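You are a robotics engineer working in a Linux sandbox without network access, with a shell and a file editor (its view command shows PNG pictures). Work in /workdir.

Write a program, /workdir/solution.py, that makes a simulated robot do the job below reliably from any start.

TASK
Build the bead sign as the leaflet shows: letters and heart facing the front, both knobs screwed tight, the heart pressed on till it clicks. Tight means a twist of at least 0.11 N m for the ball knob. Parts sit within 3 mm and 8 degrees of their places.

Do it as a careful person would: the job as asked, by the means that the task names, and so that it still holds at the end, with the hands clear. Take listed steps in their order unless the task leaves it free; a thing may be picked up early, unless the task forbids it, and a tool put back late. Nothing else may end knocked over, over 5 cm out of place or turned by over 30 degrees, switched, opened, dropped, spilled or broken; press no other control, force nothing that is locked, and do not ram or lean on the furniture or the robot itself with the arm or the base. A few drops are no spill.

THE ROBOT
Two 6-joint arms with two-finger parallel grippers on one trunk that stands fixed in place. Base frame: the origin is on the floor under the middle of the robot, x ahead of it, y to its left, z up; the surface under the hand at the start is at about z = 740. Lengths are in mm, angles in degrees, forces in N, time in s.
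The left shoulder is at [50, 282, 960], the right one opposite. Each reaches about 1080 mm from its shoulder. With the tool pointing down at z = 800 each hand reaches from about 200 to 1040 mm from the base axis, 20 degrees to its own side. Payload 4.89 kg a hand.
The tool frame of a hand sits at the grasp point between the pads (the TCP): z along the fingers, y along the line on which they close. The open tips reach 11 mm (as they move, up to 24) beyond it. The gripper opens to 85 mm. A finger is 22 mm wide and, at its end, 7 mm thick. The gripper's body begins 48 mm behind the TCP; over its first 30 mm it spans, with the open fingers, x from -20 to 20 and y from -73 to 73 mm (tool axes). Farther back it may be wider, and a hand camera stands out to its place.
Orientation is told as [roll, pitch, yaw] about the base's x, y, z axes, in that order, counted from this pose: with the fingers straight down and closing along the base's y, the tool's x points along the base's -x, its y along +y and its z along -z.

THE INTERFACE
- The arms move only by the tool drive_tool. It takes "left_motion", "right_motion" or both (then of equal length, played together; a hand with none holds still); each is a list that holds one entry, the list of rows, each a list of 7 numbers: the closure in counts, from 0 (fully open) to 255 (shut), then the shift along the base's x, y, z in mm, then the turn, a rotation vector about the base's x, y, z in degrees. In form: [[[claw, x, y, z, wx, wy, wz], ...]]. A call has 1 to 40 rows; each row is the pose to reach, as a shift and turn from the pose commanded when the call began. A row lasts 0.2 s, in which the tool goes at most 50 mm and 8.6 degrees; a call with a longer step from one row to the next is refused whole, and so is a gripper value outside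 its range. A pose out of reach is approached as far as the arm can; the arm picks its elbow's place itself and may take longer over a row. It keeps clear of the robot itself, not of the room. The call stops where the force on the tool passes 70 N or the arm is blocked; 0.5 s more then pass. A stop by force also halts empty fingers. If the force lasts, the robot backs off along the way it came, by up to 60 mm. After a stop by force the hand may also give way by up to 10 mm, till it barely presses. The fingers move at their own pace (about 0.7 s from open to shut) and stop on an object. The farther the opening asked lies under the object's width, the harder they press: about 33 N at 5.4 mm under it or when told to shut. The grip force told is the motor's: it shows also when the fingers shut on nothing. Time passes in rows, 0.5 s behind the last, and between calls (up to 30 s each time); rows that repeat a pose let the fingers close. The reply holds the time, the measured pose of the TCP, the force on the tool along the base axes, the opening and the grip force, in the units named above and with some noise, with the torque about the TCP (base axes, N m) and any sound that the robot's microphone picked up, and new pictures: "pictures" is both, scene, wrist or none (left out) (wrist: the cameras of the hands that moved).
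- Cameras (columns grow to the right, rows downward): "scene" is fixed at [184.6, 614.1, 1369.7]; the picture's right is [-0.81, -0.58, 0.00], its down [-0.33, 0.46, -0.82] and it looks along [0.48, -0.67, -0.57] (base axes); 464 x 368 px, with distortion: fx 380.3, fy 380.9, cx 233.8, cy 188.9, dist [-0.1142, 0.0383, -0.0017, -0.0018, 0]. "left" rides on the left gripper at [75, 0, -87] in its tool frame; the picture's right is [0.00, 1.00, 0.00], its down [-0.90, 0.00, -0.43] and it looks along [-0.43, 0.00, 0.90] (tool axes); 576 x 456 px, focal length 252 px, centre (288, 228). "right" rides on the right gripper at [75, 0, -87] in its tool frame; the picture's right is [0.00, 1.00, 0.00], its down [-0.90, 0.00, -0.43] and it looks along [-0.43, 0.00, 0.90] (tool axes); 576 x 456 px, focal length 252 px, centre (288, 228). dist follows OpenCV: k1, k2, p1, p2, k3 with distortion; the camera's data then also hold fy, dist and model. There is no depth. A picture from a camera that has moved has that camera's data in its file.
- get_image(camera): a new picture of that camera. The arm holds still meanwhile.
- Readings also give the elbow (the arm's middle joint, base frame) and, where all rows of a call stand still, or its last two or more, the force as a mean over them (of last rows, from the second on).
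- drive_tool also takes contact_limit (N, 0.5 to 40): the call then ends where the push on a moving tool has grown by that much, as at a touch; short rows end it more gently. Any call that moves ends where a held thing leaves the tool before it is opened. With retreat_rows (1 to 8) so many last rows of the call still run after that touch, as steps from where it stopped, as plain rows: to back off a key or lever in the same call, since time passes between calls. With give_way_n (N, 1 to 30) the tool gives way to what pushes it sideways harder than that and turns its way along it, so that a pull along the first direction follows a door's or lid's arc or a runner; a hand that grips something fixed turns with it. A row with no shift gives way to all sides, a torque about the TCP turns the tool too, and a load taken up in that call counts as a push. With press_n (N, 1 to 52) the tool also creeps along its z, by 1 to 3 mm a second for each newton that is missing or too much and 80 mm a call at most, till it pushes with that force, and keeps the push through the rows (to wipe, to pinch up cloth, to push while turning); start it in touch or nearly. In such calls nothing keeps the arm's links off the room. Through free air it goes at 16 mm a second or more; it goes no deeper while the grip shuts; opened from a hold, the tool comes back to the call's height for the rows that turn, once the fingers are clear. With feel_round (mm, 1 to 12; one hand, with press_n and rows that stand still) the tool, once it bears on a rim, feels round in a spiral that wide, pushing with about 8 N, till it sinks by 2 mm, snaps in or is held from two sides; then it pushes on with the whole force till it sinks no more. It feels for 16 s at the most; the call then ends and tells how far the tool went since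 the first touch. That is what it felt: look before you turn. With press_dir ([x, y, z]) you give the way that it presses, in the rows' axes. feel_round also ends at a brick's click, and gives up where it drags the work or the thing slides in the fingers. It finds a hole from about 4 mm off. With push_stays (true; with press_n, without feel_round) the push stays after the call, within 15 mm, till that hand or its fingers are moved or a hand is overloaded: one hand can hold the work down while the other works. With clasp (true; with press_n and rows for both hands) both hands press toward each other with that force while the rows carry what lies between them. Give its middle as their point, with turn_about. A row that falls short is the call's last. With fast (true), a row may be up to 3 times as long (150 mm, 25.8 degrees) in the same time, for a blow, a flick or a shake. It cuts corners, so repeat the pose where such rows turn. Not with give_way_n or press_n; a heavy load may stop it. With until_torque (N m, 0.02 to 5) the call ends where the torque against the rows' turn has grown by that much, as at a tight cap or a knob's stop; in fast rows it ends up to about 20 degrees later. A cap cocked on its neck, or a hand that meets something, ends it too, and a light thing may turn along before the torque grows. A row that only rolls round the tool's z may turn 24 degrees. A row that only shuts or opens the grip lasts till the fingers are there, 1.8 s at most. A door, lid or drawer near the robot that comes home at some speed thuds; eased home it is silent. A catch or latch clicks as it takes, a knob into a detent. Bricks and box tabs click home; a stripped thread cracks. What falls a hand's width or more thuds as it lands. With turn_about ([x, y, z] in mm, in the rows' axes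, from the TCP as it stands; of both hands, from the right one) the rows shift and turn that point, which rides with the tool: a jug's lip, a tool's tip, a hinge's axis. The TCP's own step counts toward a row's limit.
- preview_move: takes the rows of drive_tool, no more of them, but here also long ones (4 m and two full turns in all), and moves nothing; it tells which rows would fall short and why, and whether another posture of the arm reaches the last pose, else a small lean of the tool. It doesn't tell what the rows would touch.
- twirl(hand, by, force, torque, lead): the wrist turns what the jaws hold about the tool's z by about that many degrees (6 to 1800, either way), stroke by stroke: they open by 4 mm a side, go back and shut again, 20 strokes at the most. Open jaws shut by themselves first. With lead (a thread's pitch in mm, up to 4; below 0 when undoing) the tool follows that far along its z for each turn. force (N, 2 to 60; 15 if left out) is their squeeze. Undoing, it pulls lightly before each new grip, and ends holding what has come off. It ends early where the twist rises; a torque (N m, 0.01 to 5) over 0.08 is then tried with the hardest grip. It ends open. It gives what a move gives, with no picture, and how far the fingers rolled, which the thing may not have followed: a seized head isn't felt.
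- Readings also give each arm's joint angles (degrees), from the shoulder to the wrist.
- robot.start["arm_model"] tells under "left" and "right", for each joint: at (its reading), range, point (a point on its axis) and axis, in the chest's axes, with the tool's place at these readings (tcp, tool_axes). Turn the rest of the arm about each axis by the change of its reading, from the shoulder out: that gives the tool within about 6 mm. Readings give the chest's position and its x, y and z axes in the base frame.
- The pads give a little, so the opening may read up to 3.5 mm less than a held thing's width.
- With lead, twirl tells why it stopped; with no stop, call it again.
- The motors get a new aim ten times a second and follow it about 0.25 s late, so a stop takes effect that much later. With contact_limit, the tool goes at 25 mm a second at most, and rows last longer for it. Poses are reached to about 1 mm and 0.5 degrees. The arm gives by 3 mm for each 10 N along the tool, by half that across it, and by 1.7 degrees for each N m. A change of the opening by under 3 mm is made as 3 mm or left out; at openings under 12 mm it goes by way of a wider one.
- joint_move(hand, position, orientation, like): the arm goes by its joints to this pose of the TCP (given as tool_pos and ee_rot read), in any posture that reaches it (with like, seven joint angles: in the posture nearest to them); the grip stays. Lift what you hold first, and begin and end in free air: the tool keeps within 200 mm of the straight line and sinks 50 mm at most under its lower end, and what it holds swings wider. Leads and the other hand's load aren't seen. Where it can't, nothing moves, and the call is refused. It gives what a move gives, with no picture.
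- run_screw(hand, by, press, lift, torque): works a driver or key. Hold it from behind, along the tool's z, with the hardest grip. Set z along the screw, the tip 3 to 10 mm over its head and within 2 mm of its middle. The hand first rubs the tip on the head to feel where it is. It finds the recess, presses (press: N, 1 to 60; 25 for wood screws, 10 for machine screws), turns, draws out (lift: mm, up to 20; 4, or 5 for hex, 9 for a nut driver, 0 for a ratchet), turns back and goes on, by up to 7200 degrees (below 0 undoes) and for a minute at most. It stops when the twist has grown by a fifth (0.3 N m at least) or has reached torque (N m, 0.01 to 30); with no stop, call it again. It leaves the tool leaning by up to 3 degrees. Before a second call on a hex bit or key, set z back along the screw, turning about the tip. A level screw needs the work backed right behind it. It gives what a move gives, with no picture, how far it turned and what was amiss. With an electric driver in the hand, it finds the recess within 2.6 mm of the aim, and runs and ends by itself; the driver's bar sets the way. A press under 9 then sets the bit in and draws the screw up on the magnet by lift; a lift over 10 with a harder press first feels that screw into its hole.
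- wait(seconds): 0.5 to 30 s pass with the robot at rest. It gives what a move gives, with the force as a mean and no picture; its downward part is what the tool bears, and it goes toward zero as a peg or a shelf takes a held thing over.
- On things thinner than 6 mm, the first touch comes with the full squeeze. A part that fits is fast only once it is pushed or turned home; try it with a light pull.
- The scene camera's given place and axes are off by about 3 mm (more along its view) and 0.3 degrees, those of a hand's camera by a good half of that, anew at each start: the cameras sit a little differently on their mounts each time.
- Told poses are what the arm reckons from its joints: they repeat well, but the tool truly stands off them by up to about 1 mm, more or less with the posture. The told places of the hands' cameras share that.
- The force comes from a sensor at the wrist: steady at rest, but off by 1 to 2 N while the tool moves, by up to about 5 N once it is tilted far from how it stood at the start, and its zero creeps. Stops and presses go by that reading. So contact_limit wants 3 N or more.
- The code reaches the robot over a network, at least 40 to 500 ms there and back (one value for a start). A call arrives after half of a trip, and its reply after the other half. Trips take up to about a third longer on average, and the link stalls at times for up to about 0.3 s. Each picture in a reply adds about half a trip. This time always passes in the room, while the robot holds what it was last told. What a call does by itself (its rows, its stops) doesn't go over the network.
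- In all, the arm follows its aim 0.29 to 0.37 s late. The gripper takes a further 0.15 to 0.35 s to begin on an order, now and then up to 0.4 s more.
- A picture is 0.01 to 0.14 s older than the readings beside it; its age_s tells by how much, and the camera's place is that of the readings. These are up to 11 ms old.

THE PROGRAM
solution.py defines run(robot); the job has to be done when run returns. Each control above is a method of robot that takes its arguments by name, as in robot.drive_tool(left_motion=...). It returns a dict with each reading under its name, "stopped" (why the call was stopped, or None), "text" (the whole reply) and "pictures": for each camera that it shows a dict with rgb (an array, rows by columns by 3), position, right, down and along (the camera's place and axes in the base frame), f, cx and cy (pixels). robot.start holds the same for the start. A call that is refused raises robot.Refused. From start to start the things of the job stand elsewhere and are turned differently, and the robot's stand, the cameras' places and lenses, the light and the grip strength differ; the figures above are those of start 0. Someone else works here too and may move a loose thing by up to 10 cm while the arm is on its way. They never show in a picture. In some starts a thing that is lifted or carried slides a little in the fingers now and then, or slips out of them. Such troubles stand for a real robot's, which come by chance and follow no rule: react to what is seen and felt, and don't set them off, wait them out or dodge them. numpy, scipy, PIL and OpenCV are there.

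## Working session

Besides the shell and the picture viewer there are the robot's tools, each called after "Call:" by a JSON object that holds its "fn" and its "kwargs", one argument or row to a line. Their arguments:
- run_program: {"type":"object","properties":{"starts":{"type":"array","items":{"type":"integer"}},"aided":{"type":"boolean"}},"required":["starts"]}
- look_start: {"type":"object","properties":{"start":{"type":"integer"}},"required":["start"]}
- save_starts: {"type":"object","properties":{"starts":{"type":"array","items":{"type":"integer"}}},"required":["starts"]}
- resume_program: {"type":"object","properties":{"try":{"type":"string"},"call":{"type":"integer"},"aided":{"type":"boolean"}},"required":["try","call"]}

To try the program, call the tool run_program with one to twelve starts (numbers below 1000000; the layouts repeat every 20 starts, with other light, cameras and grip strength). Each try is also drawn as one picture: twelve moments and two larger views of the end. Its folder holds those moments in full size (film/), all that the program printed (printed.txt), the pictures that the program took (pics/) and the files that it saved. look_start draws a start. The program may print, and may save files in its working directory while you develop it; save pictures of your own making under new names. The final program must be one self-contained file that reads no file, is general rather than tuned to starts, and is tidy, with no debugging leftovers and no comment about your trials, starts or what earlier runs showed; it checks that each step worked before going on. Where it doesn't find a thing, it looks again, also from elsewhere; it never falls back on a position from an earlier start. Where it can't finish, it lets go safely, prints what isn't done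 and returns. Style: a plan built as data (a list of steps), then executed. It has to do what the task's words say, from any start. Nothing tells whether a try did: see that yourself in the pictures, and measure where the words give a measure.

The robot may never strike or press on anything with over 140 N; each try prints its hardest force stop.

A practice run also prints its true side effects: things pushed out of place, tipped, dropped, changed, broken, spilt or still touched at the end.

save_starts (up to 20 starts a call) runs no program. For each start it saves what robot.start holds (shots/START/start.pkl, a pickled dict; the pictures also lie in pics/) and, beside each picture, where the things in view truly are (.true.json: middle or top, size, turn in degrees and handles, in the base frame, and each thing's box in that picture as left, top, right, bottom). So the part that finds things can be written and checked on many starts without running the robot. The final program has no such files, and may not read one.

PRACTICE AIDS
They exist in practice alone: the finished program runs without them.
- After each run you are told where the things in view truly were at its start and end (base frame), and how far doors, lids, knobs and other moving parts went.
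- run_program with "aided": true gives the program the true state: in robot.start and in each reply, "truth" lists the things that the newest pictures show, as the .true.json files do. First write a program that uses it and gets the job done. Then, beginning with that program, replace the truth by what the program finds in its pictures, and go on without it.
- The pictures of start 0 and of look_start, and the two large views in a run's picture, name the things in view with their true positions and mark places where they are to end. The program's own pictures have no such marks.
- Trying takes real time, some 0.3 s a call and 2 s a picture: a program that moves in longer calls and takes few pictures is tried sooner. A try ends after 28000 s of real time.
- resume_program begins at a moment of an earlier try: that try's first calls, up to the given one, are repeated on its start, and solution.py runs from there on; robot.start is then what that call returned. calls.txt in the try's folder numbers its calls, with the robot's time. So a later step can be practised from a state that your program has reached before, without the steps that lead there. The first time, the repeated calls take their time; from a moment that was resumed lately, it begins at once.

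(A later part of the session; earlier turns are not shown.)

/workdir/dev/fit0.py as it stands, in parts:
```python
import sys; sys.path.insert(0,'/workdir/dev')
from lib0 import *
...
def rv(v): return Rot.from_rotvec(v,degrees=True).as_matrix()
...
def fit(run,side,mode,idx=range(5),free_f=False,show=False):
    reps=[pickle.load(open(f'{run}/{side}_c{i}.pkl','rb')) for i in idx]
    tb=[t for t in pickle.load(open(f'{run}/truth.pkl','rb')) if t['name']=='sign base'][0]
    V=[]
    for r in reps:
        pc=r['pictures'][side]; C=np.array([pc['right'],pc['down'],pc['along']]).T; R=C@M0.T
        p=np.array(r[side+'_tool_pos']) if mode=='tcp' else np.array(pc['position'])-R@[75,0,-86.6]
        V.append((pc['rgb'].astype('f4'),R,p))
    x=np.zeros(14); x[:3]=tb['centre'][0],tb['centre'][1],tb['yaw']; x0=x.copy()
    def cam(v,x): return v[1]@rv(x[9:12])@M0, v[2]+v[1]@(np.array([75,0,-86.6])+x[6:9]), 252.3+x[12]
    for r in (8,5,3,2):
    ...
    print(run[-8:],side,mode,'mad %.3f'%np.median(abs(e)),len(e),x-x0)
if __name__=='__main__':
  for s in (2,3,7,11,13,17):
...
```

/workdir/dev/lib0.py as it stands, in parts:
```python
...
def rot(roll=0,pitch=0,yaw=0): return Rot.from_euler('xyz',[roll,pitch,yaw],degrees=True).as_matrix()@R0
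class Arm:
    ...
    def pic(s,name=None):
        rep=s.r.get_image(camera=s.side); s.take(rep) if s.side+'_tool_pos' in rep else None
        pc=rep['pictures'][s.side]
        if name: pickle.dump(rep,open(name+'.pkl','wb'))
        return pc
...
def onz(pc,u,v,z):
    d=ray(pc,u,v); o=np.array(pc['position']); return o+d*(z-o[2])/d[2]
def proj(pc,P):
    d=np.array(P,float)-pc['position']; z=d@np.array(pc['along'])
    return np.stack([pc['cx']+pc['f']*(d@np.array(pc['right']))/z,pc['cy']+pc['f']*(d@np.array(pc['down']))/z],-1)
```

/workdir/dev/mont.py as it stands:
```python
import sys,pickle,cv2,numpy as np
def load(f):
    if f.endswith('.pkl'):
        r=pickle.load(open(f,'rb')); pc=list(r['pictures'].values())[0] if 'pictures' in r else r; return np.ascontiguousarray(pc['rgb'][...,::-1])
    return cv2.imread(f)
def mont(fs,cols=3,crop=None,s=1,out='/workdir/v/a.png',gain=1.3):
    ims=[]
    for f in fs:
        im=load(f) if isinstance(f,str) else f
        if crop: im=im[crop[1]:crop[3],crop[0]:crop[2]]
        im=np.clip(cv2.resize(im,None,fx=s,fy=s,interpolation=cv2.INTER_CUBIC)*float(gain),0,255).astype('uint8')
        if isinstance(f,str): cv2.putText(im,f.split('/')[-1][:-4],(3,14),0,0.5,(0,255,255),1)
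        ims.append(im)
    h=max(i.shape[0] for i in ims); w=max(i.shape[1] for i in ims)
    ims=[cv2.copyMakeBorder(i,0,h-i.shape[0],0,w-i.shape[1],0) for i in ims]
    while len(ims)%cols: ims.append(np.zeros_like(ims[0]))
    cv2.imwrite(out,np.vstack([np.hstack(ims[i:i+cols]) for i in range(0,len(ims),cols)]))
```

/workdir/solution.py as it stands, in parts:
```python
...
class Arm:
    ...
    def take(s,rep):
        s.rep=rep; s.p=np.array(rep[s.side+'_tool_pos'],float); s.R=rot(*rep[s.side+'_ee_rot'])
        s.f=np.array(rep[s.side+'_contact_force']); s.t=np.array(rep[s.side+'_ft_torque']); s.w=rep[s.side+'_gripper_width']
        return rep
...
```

View /workdir/v/a.png

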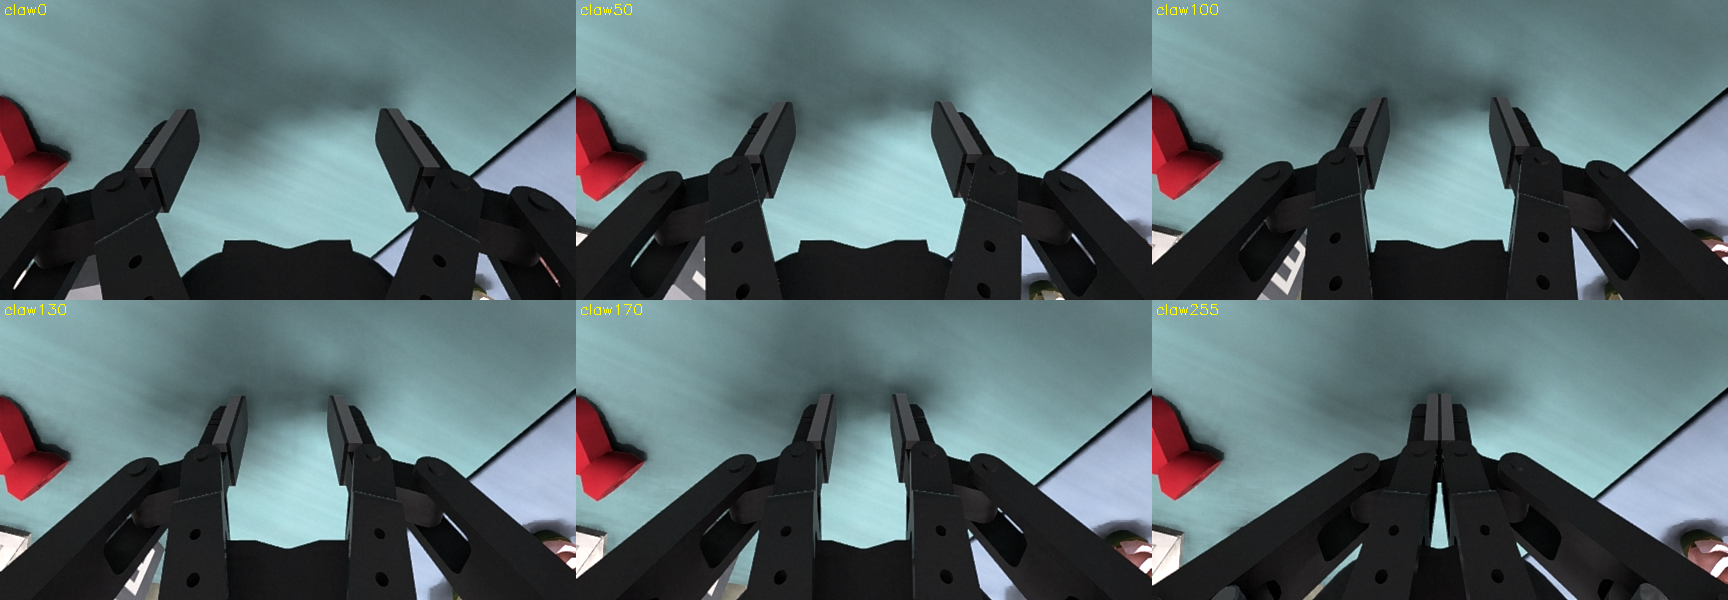

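```bash
cd /workdir
cat dev/lib0.py > solution.py; cat >> solution.py <<'E'
np.set_printoptions(precision=2,suppress=True,linewidth=170)
a=np.radians(25.5); M0=np.array([[0,1,0],[-np.cos(a),0,-np.sin(a)],[-np.sin(a),0,np.cos(a)]]).T
def run(robot):
    A=Arm(robot,'left'); C=[A.p.copy(),A.R.copy()]; out=open('log.txt','w')
    def go(p,R,step=40,**k):
        mp,mR=A.p,A.R; A.p,A.R=C; A.go(p,R,step=step,**k); C[0]=np.array(p,float); C[1]=R
        return f"{A.p-p} {Rot.from_matrix(A.R@R.T).as_rotvec(degrees=True)}"
    rng=np.random.default_rng(0)
    for i in range(10):
        p=np.array([rng.uniform(500,780),rng.uniform(-100,300),960]); R=rot(0,0,rng.uniform(-90,90))
        s=go(p,R); s+=' |'+go(p-[0,0,8],R,step=2); s+=' |'+go(p-[0,0,16],R,step=1,contact_limit=4)
        pc=A.pic(); Rc=np.array([pc['right'],pc['down'],pc['along']]).T@M0.T
        print(p.round(),s,'cam',np.array(pc['position'])-Rc@[75,0,-86.6]-A.p,file=out)
    out.close()
E
```

```text
(no output)
```

Call:
{"fn": "run_program", "kwargs": {
  "starts": [3]
}}

```text
start 3: the program ran to its end; ended at 82 s after 40 calls; force stops 0; side effects: none; picture: runs/007_start3/film.png
truly, at the start (base frame, mm): sign base middle [636.0, -70.0, 814.0], turned -90.0 degrees; red sign bead middle [528.0, -291.0, 751.0], turned -62.0 degrees; beige sign bead middle [603.0, -455.0, 751.0], turned 38.0 degrees; beige sign bead middle [682.0, -322.0, 751.0], turned 57.0 degrees; red sign bead middle [688.0, -259.0, 751.0], turned -80.0 degrees; pink sign bead middle [593.0, -380.0, 751.0], turned -115.0 degrees; white sign bead middle [550.0, -205.0, 751.0], turned -111.0 degrees; white sign bead middle [594.0, -278.0, 751.0], turned 123.0 degrees; pink sign bead middle [514.0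, -382.0, 751.0], turned -113.0 degrees; red letter block middle [472.0, 175.0, 761.0], turned 1.0 degrees; white letter block middle [498.0, 106.0, 761.0], turned 39.0 degrees; pink letter block middle [718.0, 9.0, 761.0], turned -172.0 degrees; grey letter block middle [728.0, -124.0, 761.0], turned -79.0 degrees; top rail middle [461.0, -204.0, 754.0], turned 92.0 degrees; ball knob middle [764.0, -227.0, 754.0], turned -114.0 degrees; ball knob middle [767.0, -341.0, 754.0], turned -112.0 degrees
truly, at the end (base frame, mm): sign base middle [636.0, -70.0, 814.0], turned -90.0 degrees; red sign bead middle [528.0, -291.0, 751.0], turned -62.0 degrees; beige sign bead middle [603.0, -455.0, 751.0], turned 38.0 degrees; beige sign bead middle [682.0, -322.0, 751.0], turned 57.0 degrees; red sign bead middle [688.0, -259.0, 751.0], turned -80.0 degrees; pink sign bead middle [593.0, -380.0, 751.0], turned -115.0 degrees; white sign bead middle [550.0, -205.0, 751.0], turned -111.0 degrees; white sign bead middle [594.0, -278.0, 751.0], turned 123.0 degrees; pink sign bead middle [514.0, -382.0, 751.0], turned -113.0 degrees; red letter block middle [472.0, 175.0, 761.0], turned 1.0 degrees; white letter block middle [498.0, 106.0, 761.0], turned 39.0 degrees; pink letter block middle [718.0, 9.0, 761.0], turned -172.0 degrees; grey letter block middle [728.0, -124.0, 761.0], turned -79.0 degrees; top rail middle [461.0, -204.0, 754.0], turned 92.0 degrees; ball knob middle [764.0, -227.0, 754.0], turned -114.0 degrees; ball knob middle [767.0, -341.0, 754.0], turned -112.0 degrees
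```

```bash
cd /workdir; cat runs/007_start3/log.txt
```

```text
[678.   8. 960.] [-0.45 -0.11 -0.1 ] [ 0.14 -0.28 -0.18] |[-0.45  0.09 -0.2 ] [ 0.14 -0.28 -0.08] |[-0.15 -0.21 -0.6 ] [ 0.14 -0.28 -0.08] cam [ 0.48  0.42 -0.36]
[505. 225. 960.] [-0.23 -0.41 -0.5 ] [-0.23  0.27  0.1 ] |[0.37 0.09 0.4 ] [-0.14  0.25  0.  ] |[ 0.47 -0.01 -0.5 ] [-0.14  0.25  0.  ] cam [ 0.67  0.18 -0.64]
[670. 192. 960.] [-0.46 -0.3  -0.2 ] [-0.04  0.3   0.25] |[-0.36 -0.3  -0.1 ] [-0.03  0.2   0.25] |[-0.16 -0.3  -0.5 ] [-0.03  0.2   0.25] cam [ 0.51  0.21 -0.49]
[762. 226. 960.] [ 0.38 -0.34 -0.3 ] [-0.    0.2   0.11] |[ 0.28 -0.54 -0.2 ] [-0.    0.2   0.11] |[ 0.28 -0.44 -0.3 ] [-0.    0.2   0.11] cam [ 0.57  0.54 -0.26]
[740. -87. 960.] [ 0.03  0.17 -0.1 ] [0.01 0.14 0.06] |[-0.27 -0.03  0.1 ] [0.01 0.14 0.06] |[ 0.13 -0.33 -0.4 ] [0.01 0.14 0.06] cam [ 0.57  0.28 -0.7 ]
[549. 245. 960.] [-0.58  0.23 -0.4 ] [ 0.1   0.01 -0.06] |[ 0.02  0.13 -0.4 ] [0.19 0.13 0.04] |[-0.28  0.23  0.1 ] [0.2  0.03 0.04] cam [ 0.75 -0.08 -0.18]
[584.  69. 960.] [ 0.18  0.03 -0.1 ] [-0.03  0.3  -0.1 ] |[ 0.08  0.03 -0.1 ] [-0.03  0.3  -0.1 ] |[ 0.18 -0.27  0.1 ] [-0.03  0.3  -0.1 ] cam [ 0.79  0.4  -0.68]
[535. 168. 960.] [0.   0.05 0.2 ] [-0.18  0.13  0.11] |[-0.2  -0.15 -0.3 ] [-0.09  0.18  0.01] |[-0.2  -0.05 -0.3 ] [-0.09  0.18  0.01] cam [ 0.53  0.01 -0.73]
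[672.  53. 960.] [ 0.29 -0.07 -0.3 ] [-0.1 -0.1  0.3] |[ 0.29 -0.07  0.3 ] [-0.1 -0.1  0.2] |[ 0.09 -0.37  0.  ] [-0.1 -0.1  0.2] cam [ 0.89  0.29 -0.58]
[775. 174. 960.] [-0.43  0.08  0.  ] [-0.09 -0.05  0.22] |[ 0.27 -0.12 -0.3 ] [-0.09 -0.05  0.22] |[ 0.37 -0.22 -0.6 ] [-0.09 -0.05  0.22] cam [ 0.63  0.07 -0.34]
```

```bash
cd /workdir
cat > dev/col.py <<'E'
from fit0 import *
import glob,json
D=[]
for s in range(20):
    d=pickle.load(open(f'/workdir/shots/{s}/start.pkl','rb')); t=json.load(open(f'/workdir/shots/{s}/pics/000_scene.true.json'))['things']
    for side in('left','right'): D.append((d['pictures'][side],t))
for f in glob.glob('/workdir/runs/005_*/*_[sc]?.pkl'):
    D.append((list(pickle.load(open(f,'rb'))['pictures'].values())[0],pickle.load(open(f.rsplit('/',1)[0]+'/truth.pkl','rb'))))
S={}; tabs=[]
for pc,tr in D:
    im=cv2.GaussianBlur(pc['rgb'].astype('f4'),(0,0),0.8)+4; l=np.log(im); a=l[...,0]-l[...,1]; b=l[...,2]-l[...,1]
    m=(a<-.12)&(b<0.1)&(b>-.2)&(im[...,1]>35); a0,b0=np.median(a[m]),np.median(b[m]); tabs.append((a0,b0,np.median(im[...,1][m]),*np.percentile(a[m]-a0,[1,99]),*np.percentile(b[m]-b0,[1,99])))
    k=cv2.GaussianBlur(m.astype('f4'),(0,0),20); loc=cv2.GaussianBlur(m*l[...,1],(0,0),20)/np.maximum(k,1e-6)
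    for t in tr:
        c=np.array(t['centre']); n=t['name'].replace(' sign','').replace(' letter','')
        if 'block' in n: pts=[c+[8,8,21],c+[-8,-8,21]]
        elif 'bead' in n or 'knob' in n:
            e=np.cross(c-pc['position'],[1,0,0.3]); e/=np.linalg.norm(e); pts=[c+e*9,c-e*9]
        elif 'rail' in n: pts=[[*c[:2],753]+rv([0,0,t['yaw']])@[u,0,0] for u in(-66,66)]
        else: pts=[[*c[:2],775]+rv([0,0,t['yaw']])@[u,v,0] for u,v in((-135,30),(135,-30))]
        for p in pts:
            u,v=proj(pc,p).astype(int)
            if 5<u<570 and 5<v<250: S.setdefault(n,[]).append((a[v,u]-a0,b[v,u]-b0,l[v,u,1]-loc[v,u]))
    for n,p in(('blue',[tr[0]['centre'][0]-100,600,740]),):
        u,v=proj(pc,p).astype(int)
        if 5<u<570 and 5<v<250: S.setdefault(n,[]).append((a[v,u]-a0,b[v,u]-b0,l[v,u,1]-loc[v,u]))
print(np.percentile(tabs,[0,10,50,90,100],axis=0))
for n,v in S.items(): q=np.percentile(v,[3,15,50,85,97],axis=0).T; print(n.ljust(12),len(v),*q)
E
cd dev; python3 col.py; python3 -c "
from lib0 import *
R=pickle.load(open('/workdir/shots/0/start.pkl','rb'))['pictures']['right']; print(onz(R,214,100,0),onz(R,205,10,0))"
```

```text
[[ -0.3   -0.05  83.    -0.04   0.04  -0.03   0.01]
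 [ -0.29  -0.04 105.78  -0.04   0.05  -0.03   0.01]
 [ -0.24   0.   119.27  -0.03   0.09  -0.02   0.02]
 [ -0.19   0.04 136.69  -0.03   0.13  -0.02   0.03]
 [ -0.18   0.07 157.17  -0.02   0.16  -0.01   0.13]]
sign base    190 [0.53 0.63 0.66 0.69 0.72] [-0.49 -0.44 -0.36 -0.3  -0.2 ] [-0.7  -0.59 -0.5  -0.33 -0.22]
red block    70 [1.33 1.37 1.45 1.53 1.58] [0.11 0.13 0.16 0.19 0.21] [-1.13 -1.02 -0.94 -0.85 -0.82]
white block  83 [0.24 0.26 0.27 0.28 0.28] [-0.04 -0.04 -0.03 -0.01 -0.  ] [0.46 0.52 0.57 0.65 0.73]
pink block   82 [0.57 0.59 0.61 0.64 0.65] [0.1  0.1  0.11 0.12 0.13] [0.05 0.1  0.15 0.22 0.41]
ball knob    114 [0.16 0.24 0.27 0.29 0.3 ] [-0.03 -0.02 -0.    0.01  0.03] [-1.47 -1.27 -1.04 -0.87 -0.71]
red bead     323 [0.73 1.31 1.57 1.68 1.8 ] [0.04 0.13 0.19 0.24 0.28] [-1.78 -1.6  -1.21 -0.89 -0.59]
pink bead    199 [0.51 0.58 0.62 0.65 0.69] [0.09 0.1  0.11 0.13 0.14] [-0.52 -0.33 -0.03  0.13  0.18]
top rail     176 [0.6  0.61 0.65 0.68 0.7 ] [-0.46 -0.43 -0.33 -0.28 -0.25] [-0.51 -0.47 -0.4  -0.33 -0.24]
white bead   303 [0.2  0.25 0.27 0.28 0.29] [-0.05 -0.04 -0.03 -0.02 -0.02] [-0.29  0.09  0.39  0.55  0.62]
grey block   79 [0.23 0.24 0.25 0.26 0.27] [0.02 0.02 0.03 0.04 0.04] [-0.09 -0.05  0.02  0.1   0.26]
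beige bead   233 [0.33 0.36 0.39 0.41 0.44] [-0.3  -0.28 -0.26 -0.23 -0.18] [-0.4  -0.06  0.17  0.32  0.39]
blue         17 [0.14 0.14 0.16 0.31 0.33] [-0.19 -0.07  0.09  0.11  0.12] [-0.34 -0.02  3.71  4.98  5.09]
[ 415.24511038 -596.106372      0.        ] [ 143.20571321 -592.18904283    0.        ]
```

```bash
cd /workdir
mkdir -p src; cat > src/a_vision.py <<'E'
"""Builds the bead-and-block sign.

Everything is found with the hand cameras: colour blobs are matched to solid models of the
parts, and the models' edges are then fitted to the picture. Units: mm, degrees, N.
"""
import math
from dataclasses import dataclass, field

import cv2
import numpy as np
from scipy.spatial.transform import Rotation

# ---------------------------------------------------------------- the kit

TABLE = 740.0
BASE_HEIGHT, BEAD_HEIGHT, BLOCK_SIZE, RAIL_HEIGHT, PEG_HEIGHT = 35.5, 22.0, 42.0, 13.0, 15.0
ROD_X = (-99.0, -33.0, 33.0, 99.0)          # left to right, seen from the front
ROD_TOP = (147.0, 136.0, 136.0, 147.0)      # above the table
UP = np.array([0.0, 0.0, 1.0])


# ---------------------------------------------------------------- geometry

def turn(vector):
    return Rotation.from_rotvec(np.asarray(vector, float), degrees=True).as_matrix()


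def turn_vector(matrix):
    return Rotation.from_matrix(matrix).as_rotvec(degrees=True)


def unit(vector):
    return vector / max(np.linalg.norm(vector), 1e-9)


def bearing(vector):
    return math.degrees(math.atan2(vector[1], vector[0]))


def wrap(angle, period=360.0):
    return (angle + period / 2) % period - period / 2


def angle_between(a, b):
    return math.degrees(math.acos(np.clip(unit(a) @ unit(b), -1, 1)))


@dataclass
class Pose:
    p: np.ndarray
    R: np.ndarray = field(default_factory=lambda: np.eye(3))

    def __post_init__(self):
        self.p = np.array(self.p, float)

    def __matmul__(self, other):
        return Pose(self.p + self.R @ other.p, self.R @ other.R)

    def __call__(self, points):
        return np.asarray(points, float) @ self.R.T + self.p

    def inverse(self):
        return Pose(-self.R.T @ self.p, self.R.T)

    def shifted(self, shift):
        return Pose(self.p + shift, self.R)

    @property
    def yaw(self):
        return bearing(self.R[:, 0])

    @property
    def tilt(self):
        return angle_between(self.R[:, 2], UP)


# ---------------------------------------------------------------- solid models

def box(x, y, z0, z1):
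    return np.array([[i * x, j * y, k] for i in (-1, 1) for j in (-1, 1) for k in (z0, z1)], float)


def ring(radius, z, x=0.0, count=32):
    a = np.linspace(0, 2 * np.pi, count, endpoint=False)
    return np.column_stack([x + radius * np.cos(a), radius * np.sin(a), np.full(count, float(z))])


def lathe(profile, x=0.0):
    return np.vstack([ring(radius, z, x) for radius, z in profile])


def ball(radius, z0, z1, rings):
    a = np.linspace(math.asin(z0 / radius), math.asin(z1 / radius), rings)
    return lathe(zip(radius * np.cos(a), radius * np.sin(a)))


def lobe(side):
    circle = ring(14.6, 0, 13.2 * side)[:, :2]
    outline = np.vstack([circle, [[0, -34.0]]])
    return np.array([[x, y, z] for x, z in outline for y in (-7.0, 7.0)])


@dataclass
class Shape:
    """Convex solids of the part's colour, with holes and pins. The origin is where it is gripped."""
    solids: list
    foot: float                                 # how far the underside lies below the origin
    width: float                                # between the fingers
    period: float = 0.0                         # turn about z after which it looks the same; 0: round
    holes: list = field(default_factory=list)   # rim points and the way that the mouth faces
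    pins: list = field(default_factory=list)

    def __post_init__(self):
        self.points = np.vstack(self.solids)

    def resting(self, xy, R):
        return Pose([xy[0], xy[1], TABLE - (self.points @ R[2]).min()], R)


def bore(radius, z0, z1, x=0.0):
    return [(ring(radius, z0, x, 16), -UP), (ring(radius, z1, x, 16), UP)]


BEAD = Shape([ball(13.5, -11, 11, 11)], 11.0, 27.0, holes=bore(3.9, -10.2, 10.2))
KNOB = Shape([ball(15, -13, 15, 11)], 13.0, 30.0, holes=[(ring(3.5, -13, 0, 16), -UP)])
BLOCK = Shape([box(21, 21, -21, 21)], 21.0, 42.0, 90.0, bore(3.5, -21, 21))
RAIL = Shape([box(125, 16, -RAIL_HEIGHT / 2, RAIL_HEIGHT / 2)], RAIL_HEIGHT / 2, 32.0, 180.0,
             [hole for x in ROD_X for hole in bore(3.7, -RAIL_HEIGHT / 2, RAIL_HEIGHT / 2, x)])
HEART = Shape([lobe(-1), lobe(1), lathe([(13.5, -47), (13.5, -39), (7.5, -27)])], 47.0, 55.6, 360.0)
BASE = Shape([box(150, 45, 0, BASE_HEIGHT)], 0.0, 90.0, 180.0,
             pins=[lathe([(3, BASE_HEIGHT + 8), (3, ROD_TOP[1] - 8)], x) for x in ROD_X[1:3]])

KINDS = {   # name: shape, colour, how many
    "base": (BASE, "brown", 1), "rail": (RAIL, "brown", 1), "heart": (HEART, "red", 1),
    "knob": (KNOB, "black", 2),
    "red bead": (BEAD, "red", 2), "beige bead": (BEAD, "beige", 2),
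    "pink bead": (BEAD, "pink", 2), "white bead": (BEAD, "white", 2),
    "L block": (BLOCK, "red", 1), "O block": (BLOCK, "white", 1),
    "V block": (BLOCK, "pink", 1), "E block": (BLOCK, "grey", 1),
}

# Hues as log(R/G), log(B/G), counted from the hue of the teal table top.
HUES = {"table": (0.0, 0.0), "blue": (0.12, 0.22), "plain": (0.26, 0.0), "beige": (0.39, -0.26),
        "brown": (0.64, -0.33), "pink": (0.61, 0.11), "red": (1.25, 0.16)}
HUE_INDEX = {name: i for i, name in enumerate(HUES)}
HUE_INDEX.update(white=HUE_INDEX["plain"], grey=HUE_INDEX["plain"], black=HUE_INDEX["plain"])


# ---------------------------------------------------------------- pictures

CAMERA_AXES = turn([0, -25.5, 0]) @ turn([0, 0, 90])
CAMERA_MOUNT = Pose([75, 0, -87], CAMERA_AXES)


def tip_reach(opening):
    """How far the finger tips stand beyond the TCP."""
    return float(np.interp(opening, [0, 18, 28, 41, 51, 68, 85], [24.3, 24.1, 23.6, 22.5, 20.8, 16.7, 10.9]))


def gripper_solids(opening):
    """The gripper as convex solids in the tool frame."""
    tip, half = tip_reach(opening), opening / 2

    def slab(x, side, corners):
        return np.array([[i * x, side * y, z] for i in (-1, 1) for y, z in corners])

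    solids = [box(20, 20, -70, -48), lathe([(38, -64), (38, -100)])]
    for side in (-1, 1):
        knuckle = (half + 33, tip - 52)
        solids += [slab(11, side, [(half, tip), (half + 7, tip), (half + 7, tip - 38), (half, tip - 38)]),
                   slab(8, side, [(half + 7, tip - 8), (half + 12, tip - 10), (half + 14, tip - 38),
                                  (half + 7, tip - 38)]),
                   slab(19, side, [(half + 2, tip - 42), (half + 13, tip - 42), (20, -80), (8, -80)]),
                   slab(14, side, [(half + 10, tip - 43), (knuckle[0], tip - 45), knuckle,
                                   (half / 3 + 55, -85), (20, -85)])]
    return solids


@dataclass
class Camera:
    """What is learnt about a hand's camera while the job runs."""
    mount: Pose = field(default_factory=lambda: CAMERA_MOUNT)
    table_hue: np.ndarray = None


class View:
    """One picture of a hand's camera, with its pixels sorted by hue."""

    def __init__(self, picture, tcp, opening, camera):
        axes = np.column_stack([picture["right"], picture["down"], picture["along"]])
        self.tool = Pose(tcp, turn(turn_vector(axes @ CAMERA_AXES.T)))
        self.camera = camera
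        self.focal = picture["f"]
        self.centre = np.array([picture["cx"], picture["cy"]]) - 0.5
        self.rgb = np.asarray(picture["rgb"], np.float32)[..., :3]
        self.size = self.rgb.shape[:2]

        hidden = self.paint([self.tool(solid) for solid in gripper_solids(opening)])
        hidden[[0, -1]] = hidden[:, [0, -1]] = 1
        self.margin = cv2.distanceTransform(1 - hidden, cv2.DIST_L2, 3)

        logs = np.log(cv2.GaussianBlur(self.rgb, (0, 0), 0.9) + 4)
        self.light = logs[..., 1]
        hue = logs[..., [0, 2]] - logs[..., [1]]
        if camera.table_hue is None:
            teal = (hue[..., 0] < -0.11) & (np.abs(hue[..., 1]) < 0.14) & (self.light > 3.6)
            camera.table_hue = np.median(hue[teal], axis=0)
        hue -= camera.table_hue
        self.hues = np.argmin([np.hypot(hue[..., 0] - a, hue[..., 1] - b) for a, b in HUES.values()], axis=0)

    @property
    def eye(self):
        return self.tool @ self.camera.mount

    def project(self, points):
        local = self.eye.inverse()(points)
        return self.centre + self.focal * local[..., :2] / np.maximum(local[..., 2:], 5.0)

    def at_height(self, pixel, z):
        eye = self.eye
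        ray = eye.R @ np.append((np.asarray(pixel) - self.centre) / self.focal, 1.0)
        return eye.p + ray * (z - eye.p[2]) / min(ray[2], -1e-3)

    def paint(self, solids, window=None):
        """Mask of convex solids, in the whole picture or a window (left, top, width, height) of it."""
        left, top, width, height = window or (0, 0, self.size[1], self.size[0])
        mask = np.zeros((height, width), np.uint8)
        for solid in solids:
            pixels = np.clip(self.project(solid) - (left, top), -1e4, 1e4)
            cv2.fillConvexPoly(mask, cv2.convexHull(np.round(pixels * 8).astype(np.int32)), 1, shift=3)
        return mask

    def lookup(self, image, pixels):
        """Nearest pixel values; the border's outside the picture."""
        u = np.clip(np.round(pixels[..., 0]), 0, self.size[1] - 1).astype(int)
        v = np.clip(np.round(pixels[..., 1]), 0, self.size[0] - 1).astype(int)
        return image[v, u]

    def colours(self, pixels):
        return cv2.remap(self.rgb, pixels.astype(np.float32), None, cv2.INTER_CUBIC,
                         borderMode=cv2.BORDER_REPLICATE)

    def in_sight(self, points, margin=4):
        return self.lookup(self.margin, self.project(points)) > margin

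    def share(self, points, colour):
        """The share of the visible points that show this colour; nan where most are hidden."""
        seen = self.in_sight(points)
        if seen.mean() < 0.3:
            return math.nan
        return float(np.mean(self.lookup(self.hues, self.project(points))[seen] == HUE_INDEX[colour]))


# ---------------------------------------------------------------- fitting models to edges

def contour(view, points, spacing=3.0):
    """Points along the outline of a convex solid, with their outward normals in the picture."""
    pixels = view.project(points)
    hull = cv2.convexHull(pixels.astype(np.float32), returnPoints=False)[:, 0]
    hull = np.append(hull, hull[0])
    sides = np.diff(pixels[hull], axis=0)
    lengths = np.linalg.norm(sides, axis=1) + 1e-9
    ends = np.cumsum(lengths)
    along = np.linspace(0, ends[-1], int(np.clip(ends[-1] / spacing, 12, 400)), endpoint=False)
    side = np.searchsorted(ends, along, side="right")
    part = (1 - (ends[side] - along) / lengths[side])[:, None]
    normals = sides[side][:, ::-1] * (1, -1) / lengths[side, None]
    return points[hull[side]] * (1 - part) + points[hull[side + 1]] * part, normals


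def model_edges(view, shape, pose, screens):
    """Visible edge points of a shape, their normals, and which of them are its outer outline."""
    solids = [pose(solid) for solid in shape.solids]
    edges = []
    for i, solid in enumerate(solids):
        points, normals = contour(view, solid)
        if len(solids) > 1:
            others = view.paint(solids[:i] + solids[i + 1:])
            free = view.lookup(others, view.project(points) + 1.5 * normals) == 0
            points, normals = points[free], normals[free]
        edges.append((points, normals, np.ones(len(points), bool)))
    inner = [pose(rim) for rim, mouth in shape.holes
             if (pose.R @ mouth) @ unit(view.eye.p - pose(rim[0])) > 0.45]
    for outline in inner + [pose(pin) for pin in shape.pins]:
        points, normals = contour(view, outline)
        edges.append((points, normals, np.zeros(len(points), bool)))
    points, normals, outer = (np.concatenate(column) for column in zip(*edges))
    seen = view.in_sight(points)
    if screens is not None:
        seen &= view.lookup(screens, view.project(points)) == 0
    return points[seen], normals[seen], outer[seen]


def find_edges(view, pixels, normals, outer, colour, span):
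    """Offsets along the normals to the likeliest colour edges, and whether there is one."""
    steps = np.arange(-span - 2, span + 2.1, 0.5)
    lines = pixels[:, None] + steps[None, :, None] * normals[:, None]
    sideways = normals[:, None, ::-1] * (1, -1)
    profile = sum(view.colours(lines + k * sideways) for k in (-1, 0, 1)) / 3
    slope = np.linalg.norm(profile[:, 4:] - profile[:, :-4], axis=2)
    steps, lines = steps[2:-2], lines[:, 2:-2]

    def own(offset):
        return view.lookup(view.hues, lines + offset * normals[:, None]) == HUE_INDEX[colour]

    plausible = np.where(outer[:, None], (0.25 + own(-2.5)) * (1.25 - own(2.5)), 1.0)
    score = slope * plausible * np.exp(-0.5 * (steps / span) ** 2)
    rows, last = np.arange(len(pixels)), len(steps) - 2
    peak = score[:, 1:-1].argmax(axis=1) + 1
    for _ in range(3):
        peak = np.clip(peak - 1 + np.argmax([slope[rows, peak + k] for k in (-1, 0, 1)], axis=0), 1, last)
    before, top, after = (slope[rows, peak + k] for k in (-1, 0, 1))
    fraction = np.clip(0.5 * (before - after) / np.minimum(before - 2 * top + after, -1e-6), -1, 1)
    return steps[peak] + 0.5 * fraction, top > 7


def fit(views, kind, pose, slack, spans=(6, 4, 2.5, 2, 2), screens=(), calibrate=False):
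    """Fits a part's pose to its edges in the views; returns it with the share of edges that agree.

    slack: how far the pose may be off, as shifts and turns along the pose's own axes.
    screens: solids that may hide the part. With calibrate, the camera's mount is fitted too.
    """
    shape, colour, _ = KINDS[kind]
    spread = np.array([*slack, 0.2] + ([3, 3, 3, 0.4, 0.4, 0.4] if calibrate else []), float)
    state = np.zeros(len(spread))   # pose, outward bias of the edges in pixels, mount
    camera, start, agreeing = views[0].camera, pose, 0.0
    mount = camera.mount
    masks = [cv2.dilate(view.paint(screens), np.ones((7, 7))) if len(screens) else None for view in views]
    for span in spans:
        jacobians, offsets, total = [], [], 0
        for view, mask in zip(views, masks):
            points, normals, outer = model_edges(view, shape, pose, mask)
            if len(points) < 8:
                continue
            eye = view.eye
            offset, found = find_edges(view, view.project(points), normals, outer, colour, span)
            local = eye.inverse()(points)
            pull = np.column_stack([normals, -(normals * local[:, :2]).sum(axis=1) / local[:, 2]])
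            pull *= view.focal / local[:, 2:]
            own = pull @ eye.R.T @ start.R
            columns = [own, np.radians(np.cross((points - pose.p) @ start.R, own)), outer[:, None]]
            if calibrate:
                columns += [-pull, -np.radians(np.cross(local, pull))]
            jacobians.append(np.hstack(columns)[found])
            offsets.append((offset - state[6] * outer)[found])
            total += len(points)
        if sum(map(len, offsets)) < 8:
            return start, 0.0
        jacobian, offset = np.vstack(jacobians), np.concatenate(offsets)
        step = np.zeros(len(state))
        for scale in (span / 2, span / 3, span / 5, span / 6):
            weight = 4.0 / (1 + ((offset - jacobian @ step) / scale) ** 2)
            step = np.linalg.solve(jacobian.T @ (jacobian * weight[:, None]) + np.diag(spread ** -2.0),
                                   jacobian.T @ (weight * offset) - state / spread ** 2)
        state += step
        pose = start @ Pose(state[:3], turn(state[3:6]))
        if calibrate:
            camera.mount = mount @ Pose(state[7:10], turn(state[10:13]))
        agreeing = float(np.sum(np.abs(offset - jacobian @ step) < 0.8)) / total
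    return pose, agreeing


ON_TABLE = (10, 10, 0.4, 0.03, 0.03, 10)


# ---------------------------------------------------------------- finding things on the table

@dataclass(eq=False)
class Thing:
    kind: str
    pose: Pose
    score: float = 0.0

    @property
    def shape(self):
        return KINDS[self.kind][0]

    def solids(self):
        return [self.pose(solid) for solid in self.shape.solids]


HEART_LYING = turn([98, 0, 0])


def ways_to_lie(shape):
    if shape is HEART:
        return [turn([0, 0, yaw]) @ HEART_LYING for yaw in range(0, 360, 12)]
    if shape.period:
        return [turn([0, 0, yaw]) for yaw in np.linspace(0, shape.period, int(shape.period / 6), endpoint=False)]
    return [np.eye(3)]


def match_blob(view, blob, window, kind):
    """The resting pose in which a kind of part best covers a blob, and how well it does."""
    shape = KINDS[kind][0]
    middle = np.argwhere(blob).mean(axis=0)[::-1] + window[:2]
    best = Thing(kind, None)
    for R in ways_to_lie(shape):
        z = shape.resting((0, 0), R).p[2]
        pose = shape.resting(view.at_height(middle, z), R)
        for _ in range(2):
            mask = view.paint([pose(solid) for solid in shape.solids], window)
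            if not mask.any():
                return best
            overlap = (mask & blob).sum() / (mask | blob).sum()
            if overlap > best.score:
                best = Thing(kind, pose, overlap)
            drawn = np.argwhere(mask).mean(axis=0)[::-1] + window[:2]
            pose = pose.shifted(view.at_height(middle, z) - view.at_height(drawn, z))
        if not 0.35 < mask.sum() / blob.sum() < 2.8:
            break
    return best


def blobs(view, hue):
    """Whole blobs of a hue that lie on the table: mask, window, and lightness against the table."""
    mask = ((view.hues == HUE_INDEX[hue]) & (view.margin > 3)).astype(np.uint8)
    mask = cv2.morphologyEx(mask, cv2.MORPH_OPEN, np.ones((3, 3)))
    for outline in cv2.findContours(mask, cv2.RETR_EXTERNAL, cv2.CHAIN_APPROX_NONE)[0]:
        if cv2.contourArea(outline) < 40 or view.lookup(view.margin, outline[:, 0]).min() < 4.5:
            continue
        x, y, w, h = cv2.boundingRect(outline)
        pad = 8 + max(w, h) // 4
        left, top = max(x - pad, 0), max(y - pad, 0)
        area = np.s_[top:y + h + pad, left:x + w + pad]
        blob = np.zeros(mask[area].shape, np.uint8)
        cv2.drawContours(blob, [outline - (left, top)], -1, 1, -1)
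        around = cv2.dilate(blob, np.ones((15, 15))) > cv2.dilate(blob, np.ones((5, 5)))
        table = around & (view.hues[area] == HUE_INDEX["table"])
        if table.sum() > 0.35 * around.sum():
            inside = view.light[area][cv2.erode(blob, np.ones((3, 3))) > 0]
            lightness = np.percentile(inside, 65) - np.percentile(view.light[area][table], 75)
            yield blob, (left, top, blob.shape[1], blob.shape[0]), lightness


def detect(view):
    """The parts that lie wholly visible on the table."""
    found = []
    for hue in ("brown", "red", "pink", "beige", "plain"):
        for blob, window, lightness in blobs(view, hue):
            colour = hue
            if hue == "plain":
                colour = "white" if lightness > 0.2 else "grey" if lightness > -0.55 else "black"
            convex = np.zeros_like(blob)
            cv2.fillConvexPoly(convex, cv2.convexHull(cv2.findNonZero(blob)), 1)
            matches = [match_blob(view, blob if shape is HEART else convex, window, kind)
                       for kind, (shape, own, _) in KINDS.items() if own == colour]
            best = max(matches, key=lambda thing: thing.score, default=None)
            if best and best.score > 0.65:
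                best.lightness = lightness
                found.append(best)
    return found
E
cat > dev/tdet.py <<'E'
import sys,pickle,glob,json,time; sys.path[:0]=['/workdir/src','/workdir/dev']
from a_vision import *
from mont import mont
np.set_printoptions(precision=2,suppress=True,linewidth=170)
NM={'sign base':'base','top rail':'rail','ball knob':'knob','red letter block':'L block','white letter block':'O block','pink letter block':'V block','grey letter block':'E block','heart topper':'heart'}
def nm(n): return NM.get(n,n.replace(' sign',''))
def draw(v,things,s=1.5):
    im=cv2.resize(v.rgb[...,::-1].astype('u1'),None,fx=s,fy=s,interpolation=cv2.INTER_CUBIC)
    for t in things:
        P,n,o=model_edges(v,t.shape,t.pose,None)
        for u in v.project(P): cv2.circle(im,tuple(np.round((u+.5)*s-.5).astype(int)),0,(0,255,255),-1)
        cv2.putText(im,f'{t.kind} {t.score:.2f}',tuple((v.project(t.pose.p)*s+[12,-12]).astype(int)),0,.4,(0,255,255))
    e=cv2.resize(((v.margin>0)&(v.margin<1.5)).astype('u1'),None,fx=s,fy=s)>0; im[e]=(0,255,0)
    return im
def view(f,cam=None):
    r=pickle.load(open(f,'rb')); side=list(r['pictures'])[0]; pc=r['pictures'][side]
    if side+'_tool_pos' in r: return View(pc,r[side+'_tool_pos'],r[side+'_gripper_width'],cam or Camera())
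    R=np.column_stack([pc['right'],pc['down'],pc['along']])@CAMERA_AXES.T
    return View(pc,pc['position']-R@[75,0,-86.6],85,cam or Camera())
if __name__=='__main__':
    L={}; ims=[]
    for run in sorted(glob.glob('/workdir/runs/005_*')):
        tr=pickle.load(open(run+'/truth.pkl','rb')); hit=np.zeros(len(tr),int); t0=time.time()
        for side in('left','right'):
            cam=Camera()
            for n in 's0 s1 c0 c1 c2 c3'.split():
                v=view(f'{run}/{side}_{n}.pkl',cam); D=detect(v)
                if run.endswith('start7') and n in('s0','s1'): ims.append(draw(v,D))
                for t in D:
                    m=[i for i,x in enumerate(tr) if nm(x['name'])==t.kind and np.linalg.norm(x['centre'][:2]-t.pose.p[:2])<15]
                    if m: hit[m[0]]+=1; L.setdefault(t.kind,[]).append((t.score,t.lightness))
                    elif t.kind!='heart': print('false',run[-3:],side,n,t.kind,t.pose.p,round(t.score,2),round(t.lightness,2))
                    else: L.setdefault(t.kind,[]).append((t.score,t.lightness))
        print(run[-3:],hit,round(time.time()-t0,1))
    for k,v in L.items(): print(k,*np.percentile(v,[0,10,50,90,100],axis=0).T)
    mont(ims,2,gain=1.1)
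E
python3 dev/tdet.py
```

```text
t11 [ 7  9  1 10  7  7  6  5  2  1  6  3  2  2  4  3] 1.4
false t13 left s1 L block [734.24 137.6  761.  ] 0.78 -0.98
t13 [5 7 2 7 6 2 8 3 8 1 6 3 2 1 1 0] 1.3
false t17 left s0 L block [566.91 149.81 761.  ] 0.73 -1.0
false t17 left s1 L block [575.4  149.51 761.  ] 0.8 -0.93
t17 [3 8 2 8 6 1 8 6 5 3 2 2 3 2 5 0] 1.3
false t19 left s1 L block [851.26 289.89 761.  ] 0.75 -0.99
t19 [ 8  9  5 10  6  3  7  6  7  2  7  5  2  5  5  2] 1.5
false rt2 left s1 L block [743.41 211.74 761.  ] 0.75 -0.89
rt2 [ 5  7  1 10  9  5  8  5  7  1  1  2  2  4  0  5] 1.3
false rt3 left c2 L block [551.32 -31.7  761.  ] 0.79 -0.99
false rt3 left c3 L block [552.78 -27.23 761.  ] 0.76 -1.08
false rt3 right c0 L block [547.42 -28.1  761.  ] 0.8 -1.0
false rt3 right c3 L block [551.82 -31.85 761.  ] 0.73 -0.94
rt3 [ 7  7  1  7  6  5 11  9  4  2  3  9  7  1  5  3] 1.6
false rt7 right s1 L block [762.51 -49.45 761.  ] 0.75 -0.97
rt7 [6 3 2 8 9 2 8 5 5 7 1 4 4 8 5 2] 1.8
false rt8 left s1 L block [611.49 321.33 761.  ] 0.73 -1.02
rt8 [7 5 3 7 2 1 6 6 3 7 2 2 2 4 6 0] 1.1
red bead [0.65 0.68 0.76 0.84 0.87] [-1.44 -1.22 -1.15 -1.05 -0.97]
pink bead [0.69 0.79 0.86 0.92 0.94] [-0.06 -0.    0.05  0.11  0.14]
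beige bead [0.76 0.81 0.88 0.93 0.98] [0.11 0.16 0.24 0.3  0.4 ]
O block [0.74 0.87 0.95 0.97 0.97] [0.35 0.42 0.47 0.55 0.6 ]
white bead [0.84 0.92 0.96 0.97 0.99] [0.34 0.39 0.46 0.52 0.58]
E block [0.85 0.88 0.93 0.96 0.97] [-0.18 -0.14 -0.06  0.01  0.02]
base [0.88 0.9  0.93 0.95 0.98] [-0.62 -0.59 -0.45 -0.39 -0.37]
L block [0.78 0.84 0.89 0.91 0.93] [-1.15 -1.08 -0.97 -0.82 -0.78]
V block [0.86 0.89 0.92 0.96 0.96] [0.01 0.03 0.12 0.19 0.27]
knob [0.65 0.66 0.72 0.84 0.92] [-1.1  -1.07 -0.97 -0.88 -0.83]
heart [0.66 0.68 0.73 0.78 0.81] [-1.26 -1.17 -1.05 -0.97 -0.91]
rail [0.78 0.8  0.84 0.9  0.94] [-0.5  -0.46 -0.42 -0.38 -0.34]
```

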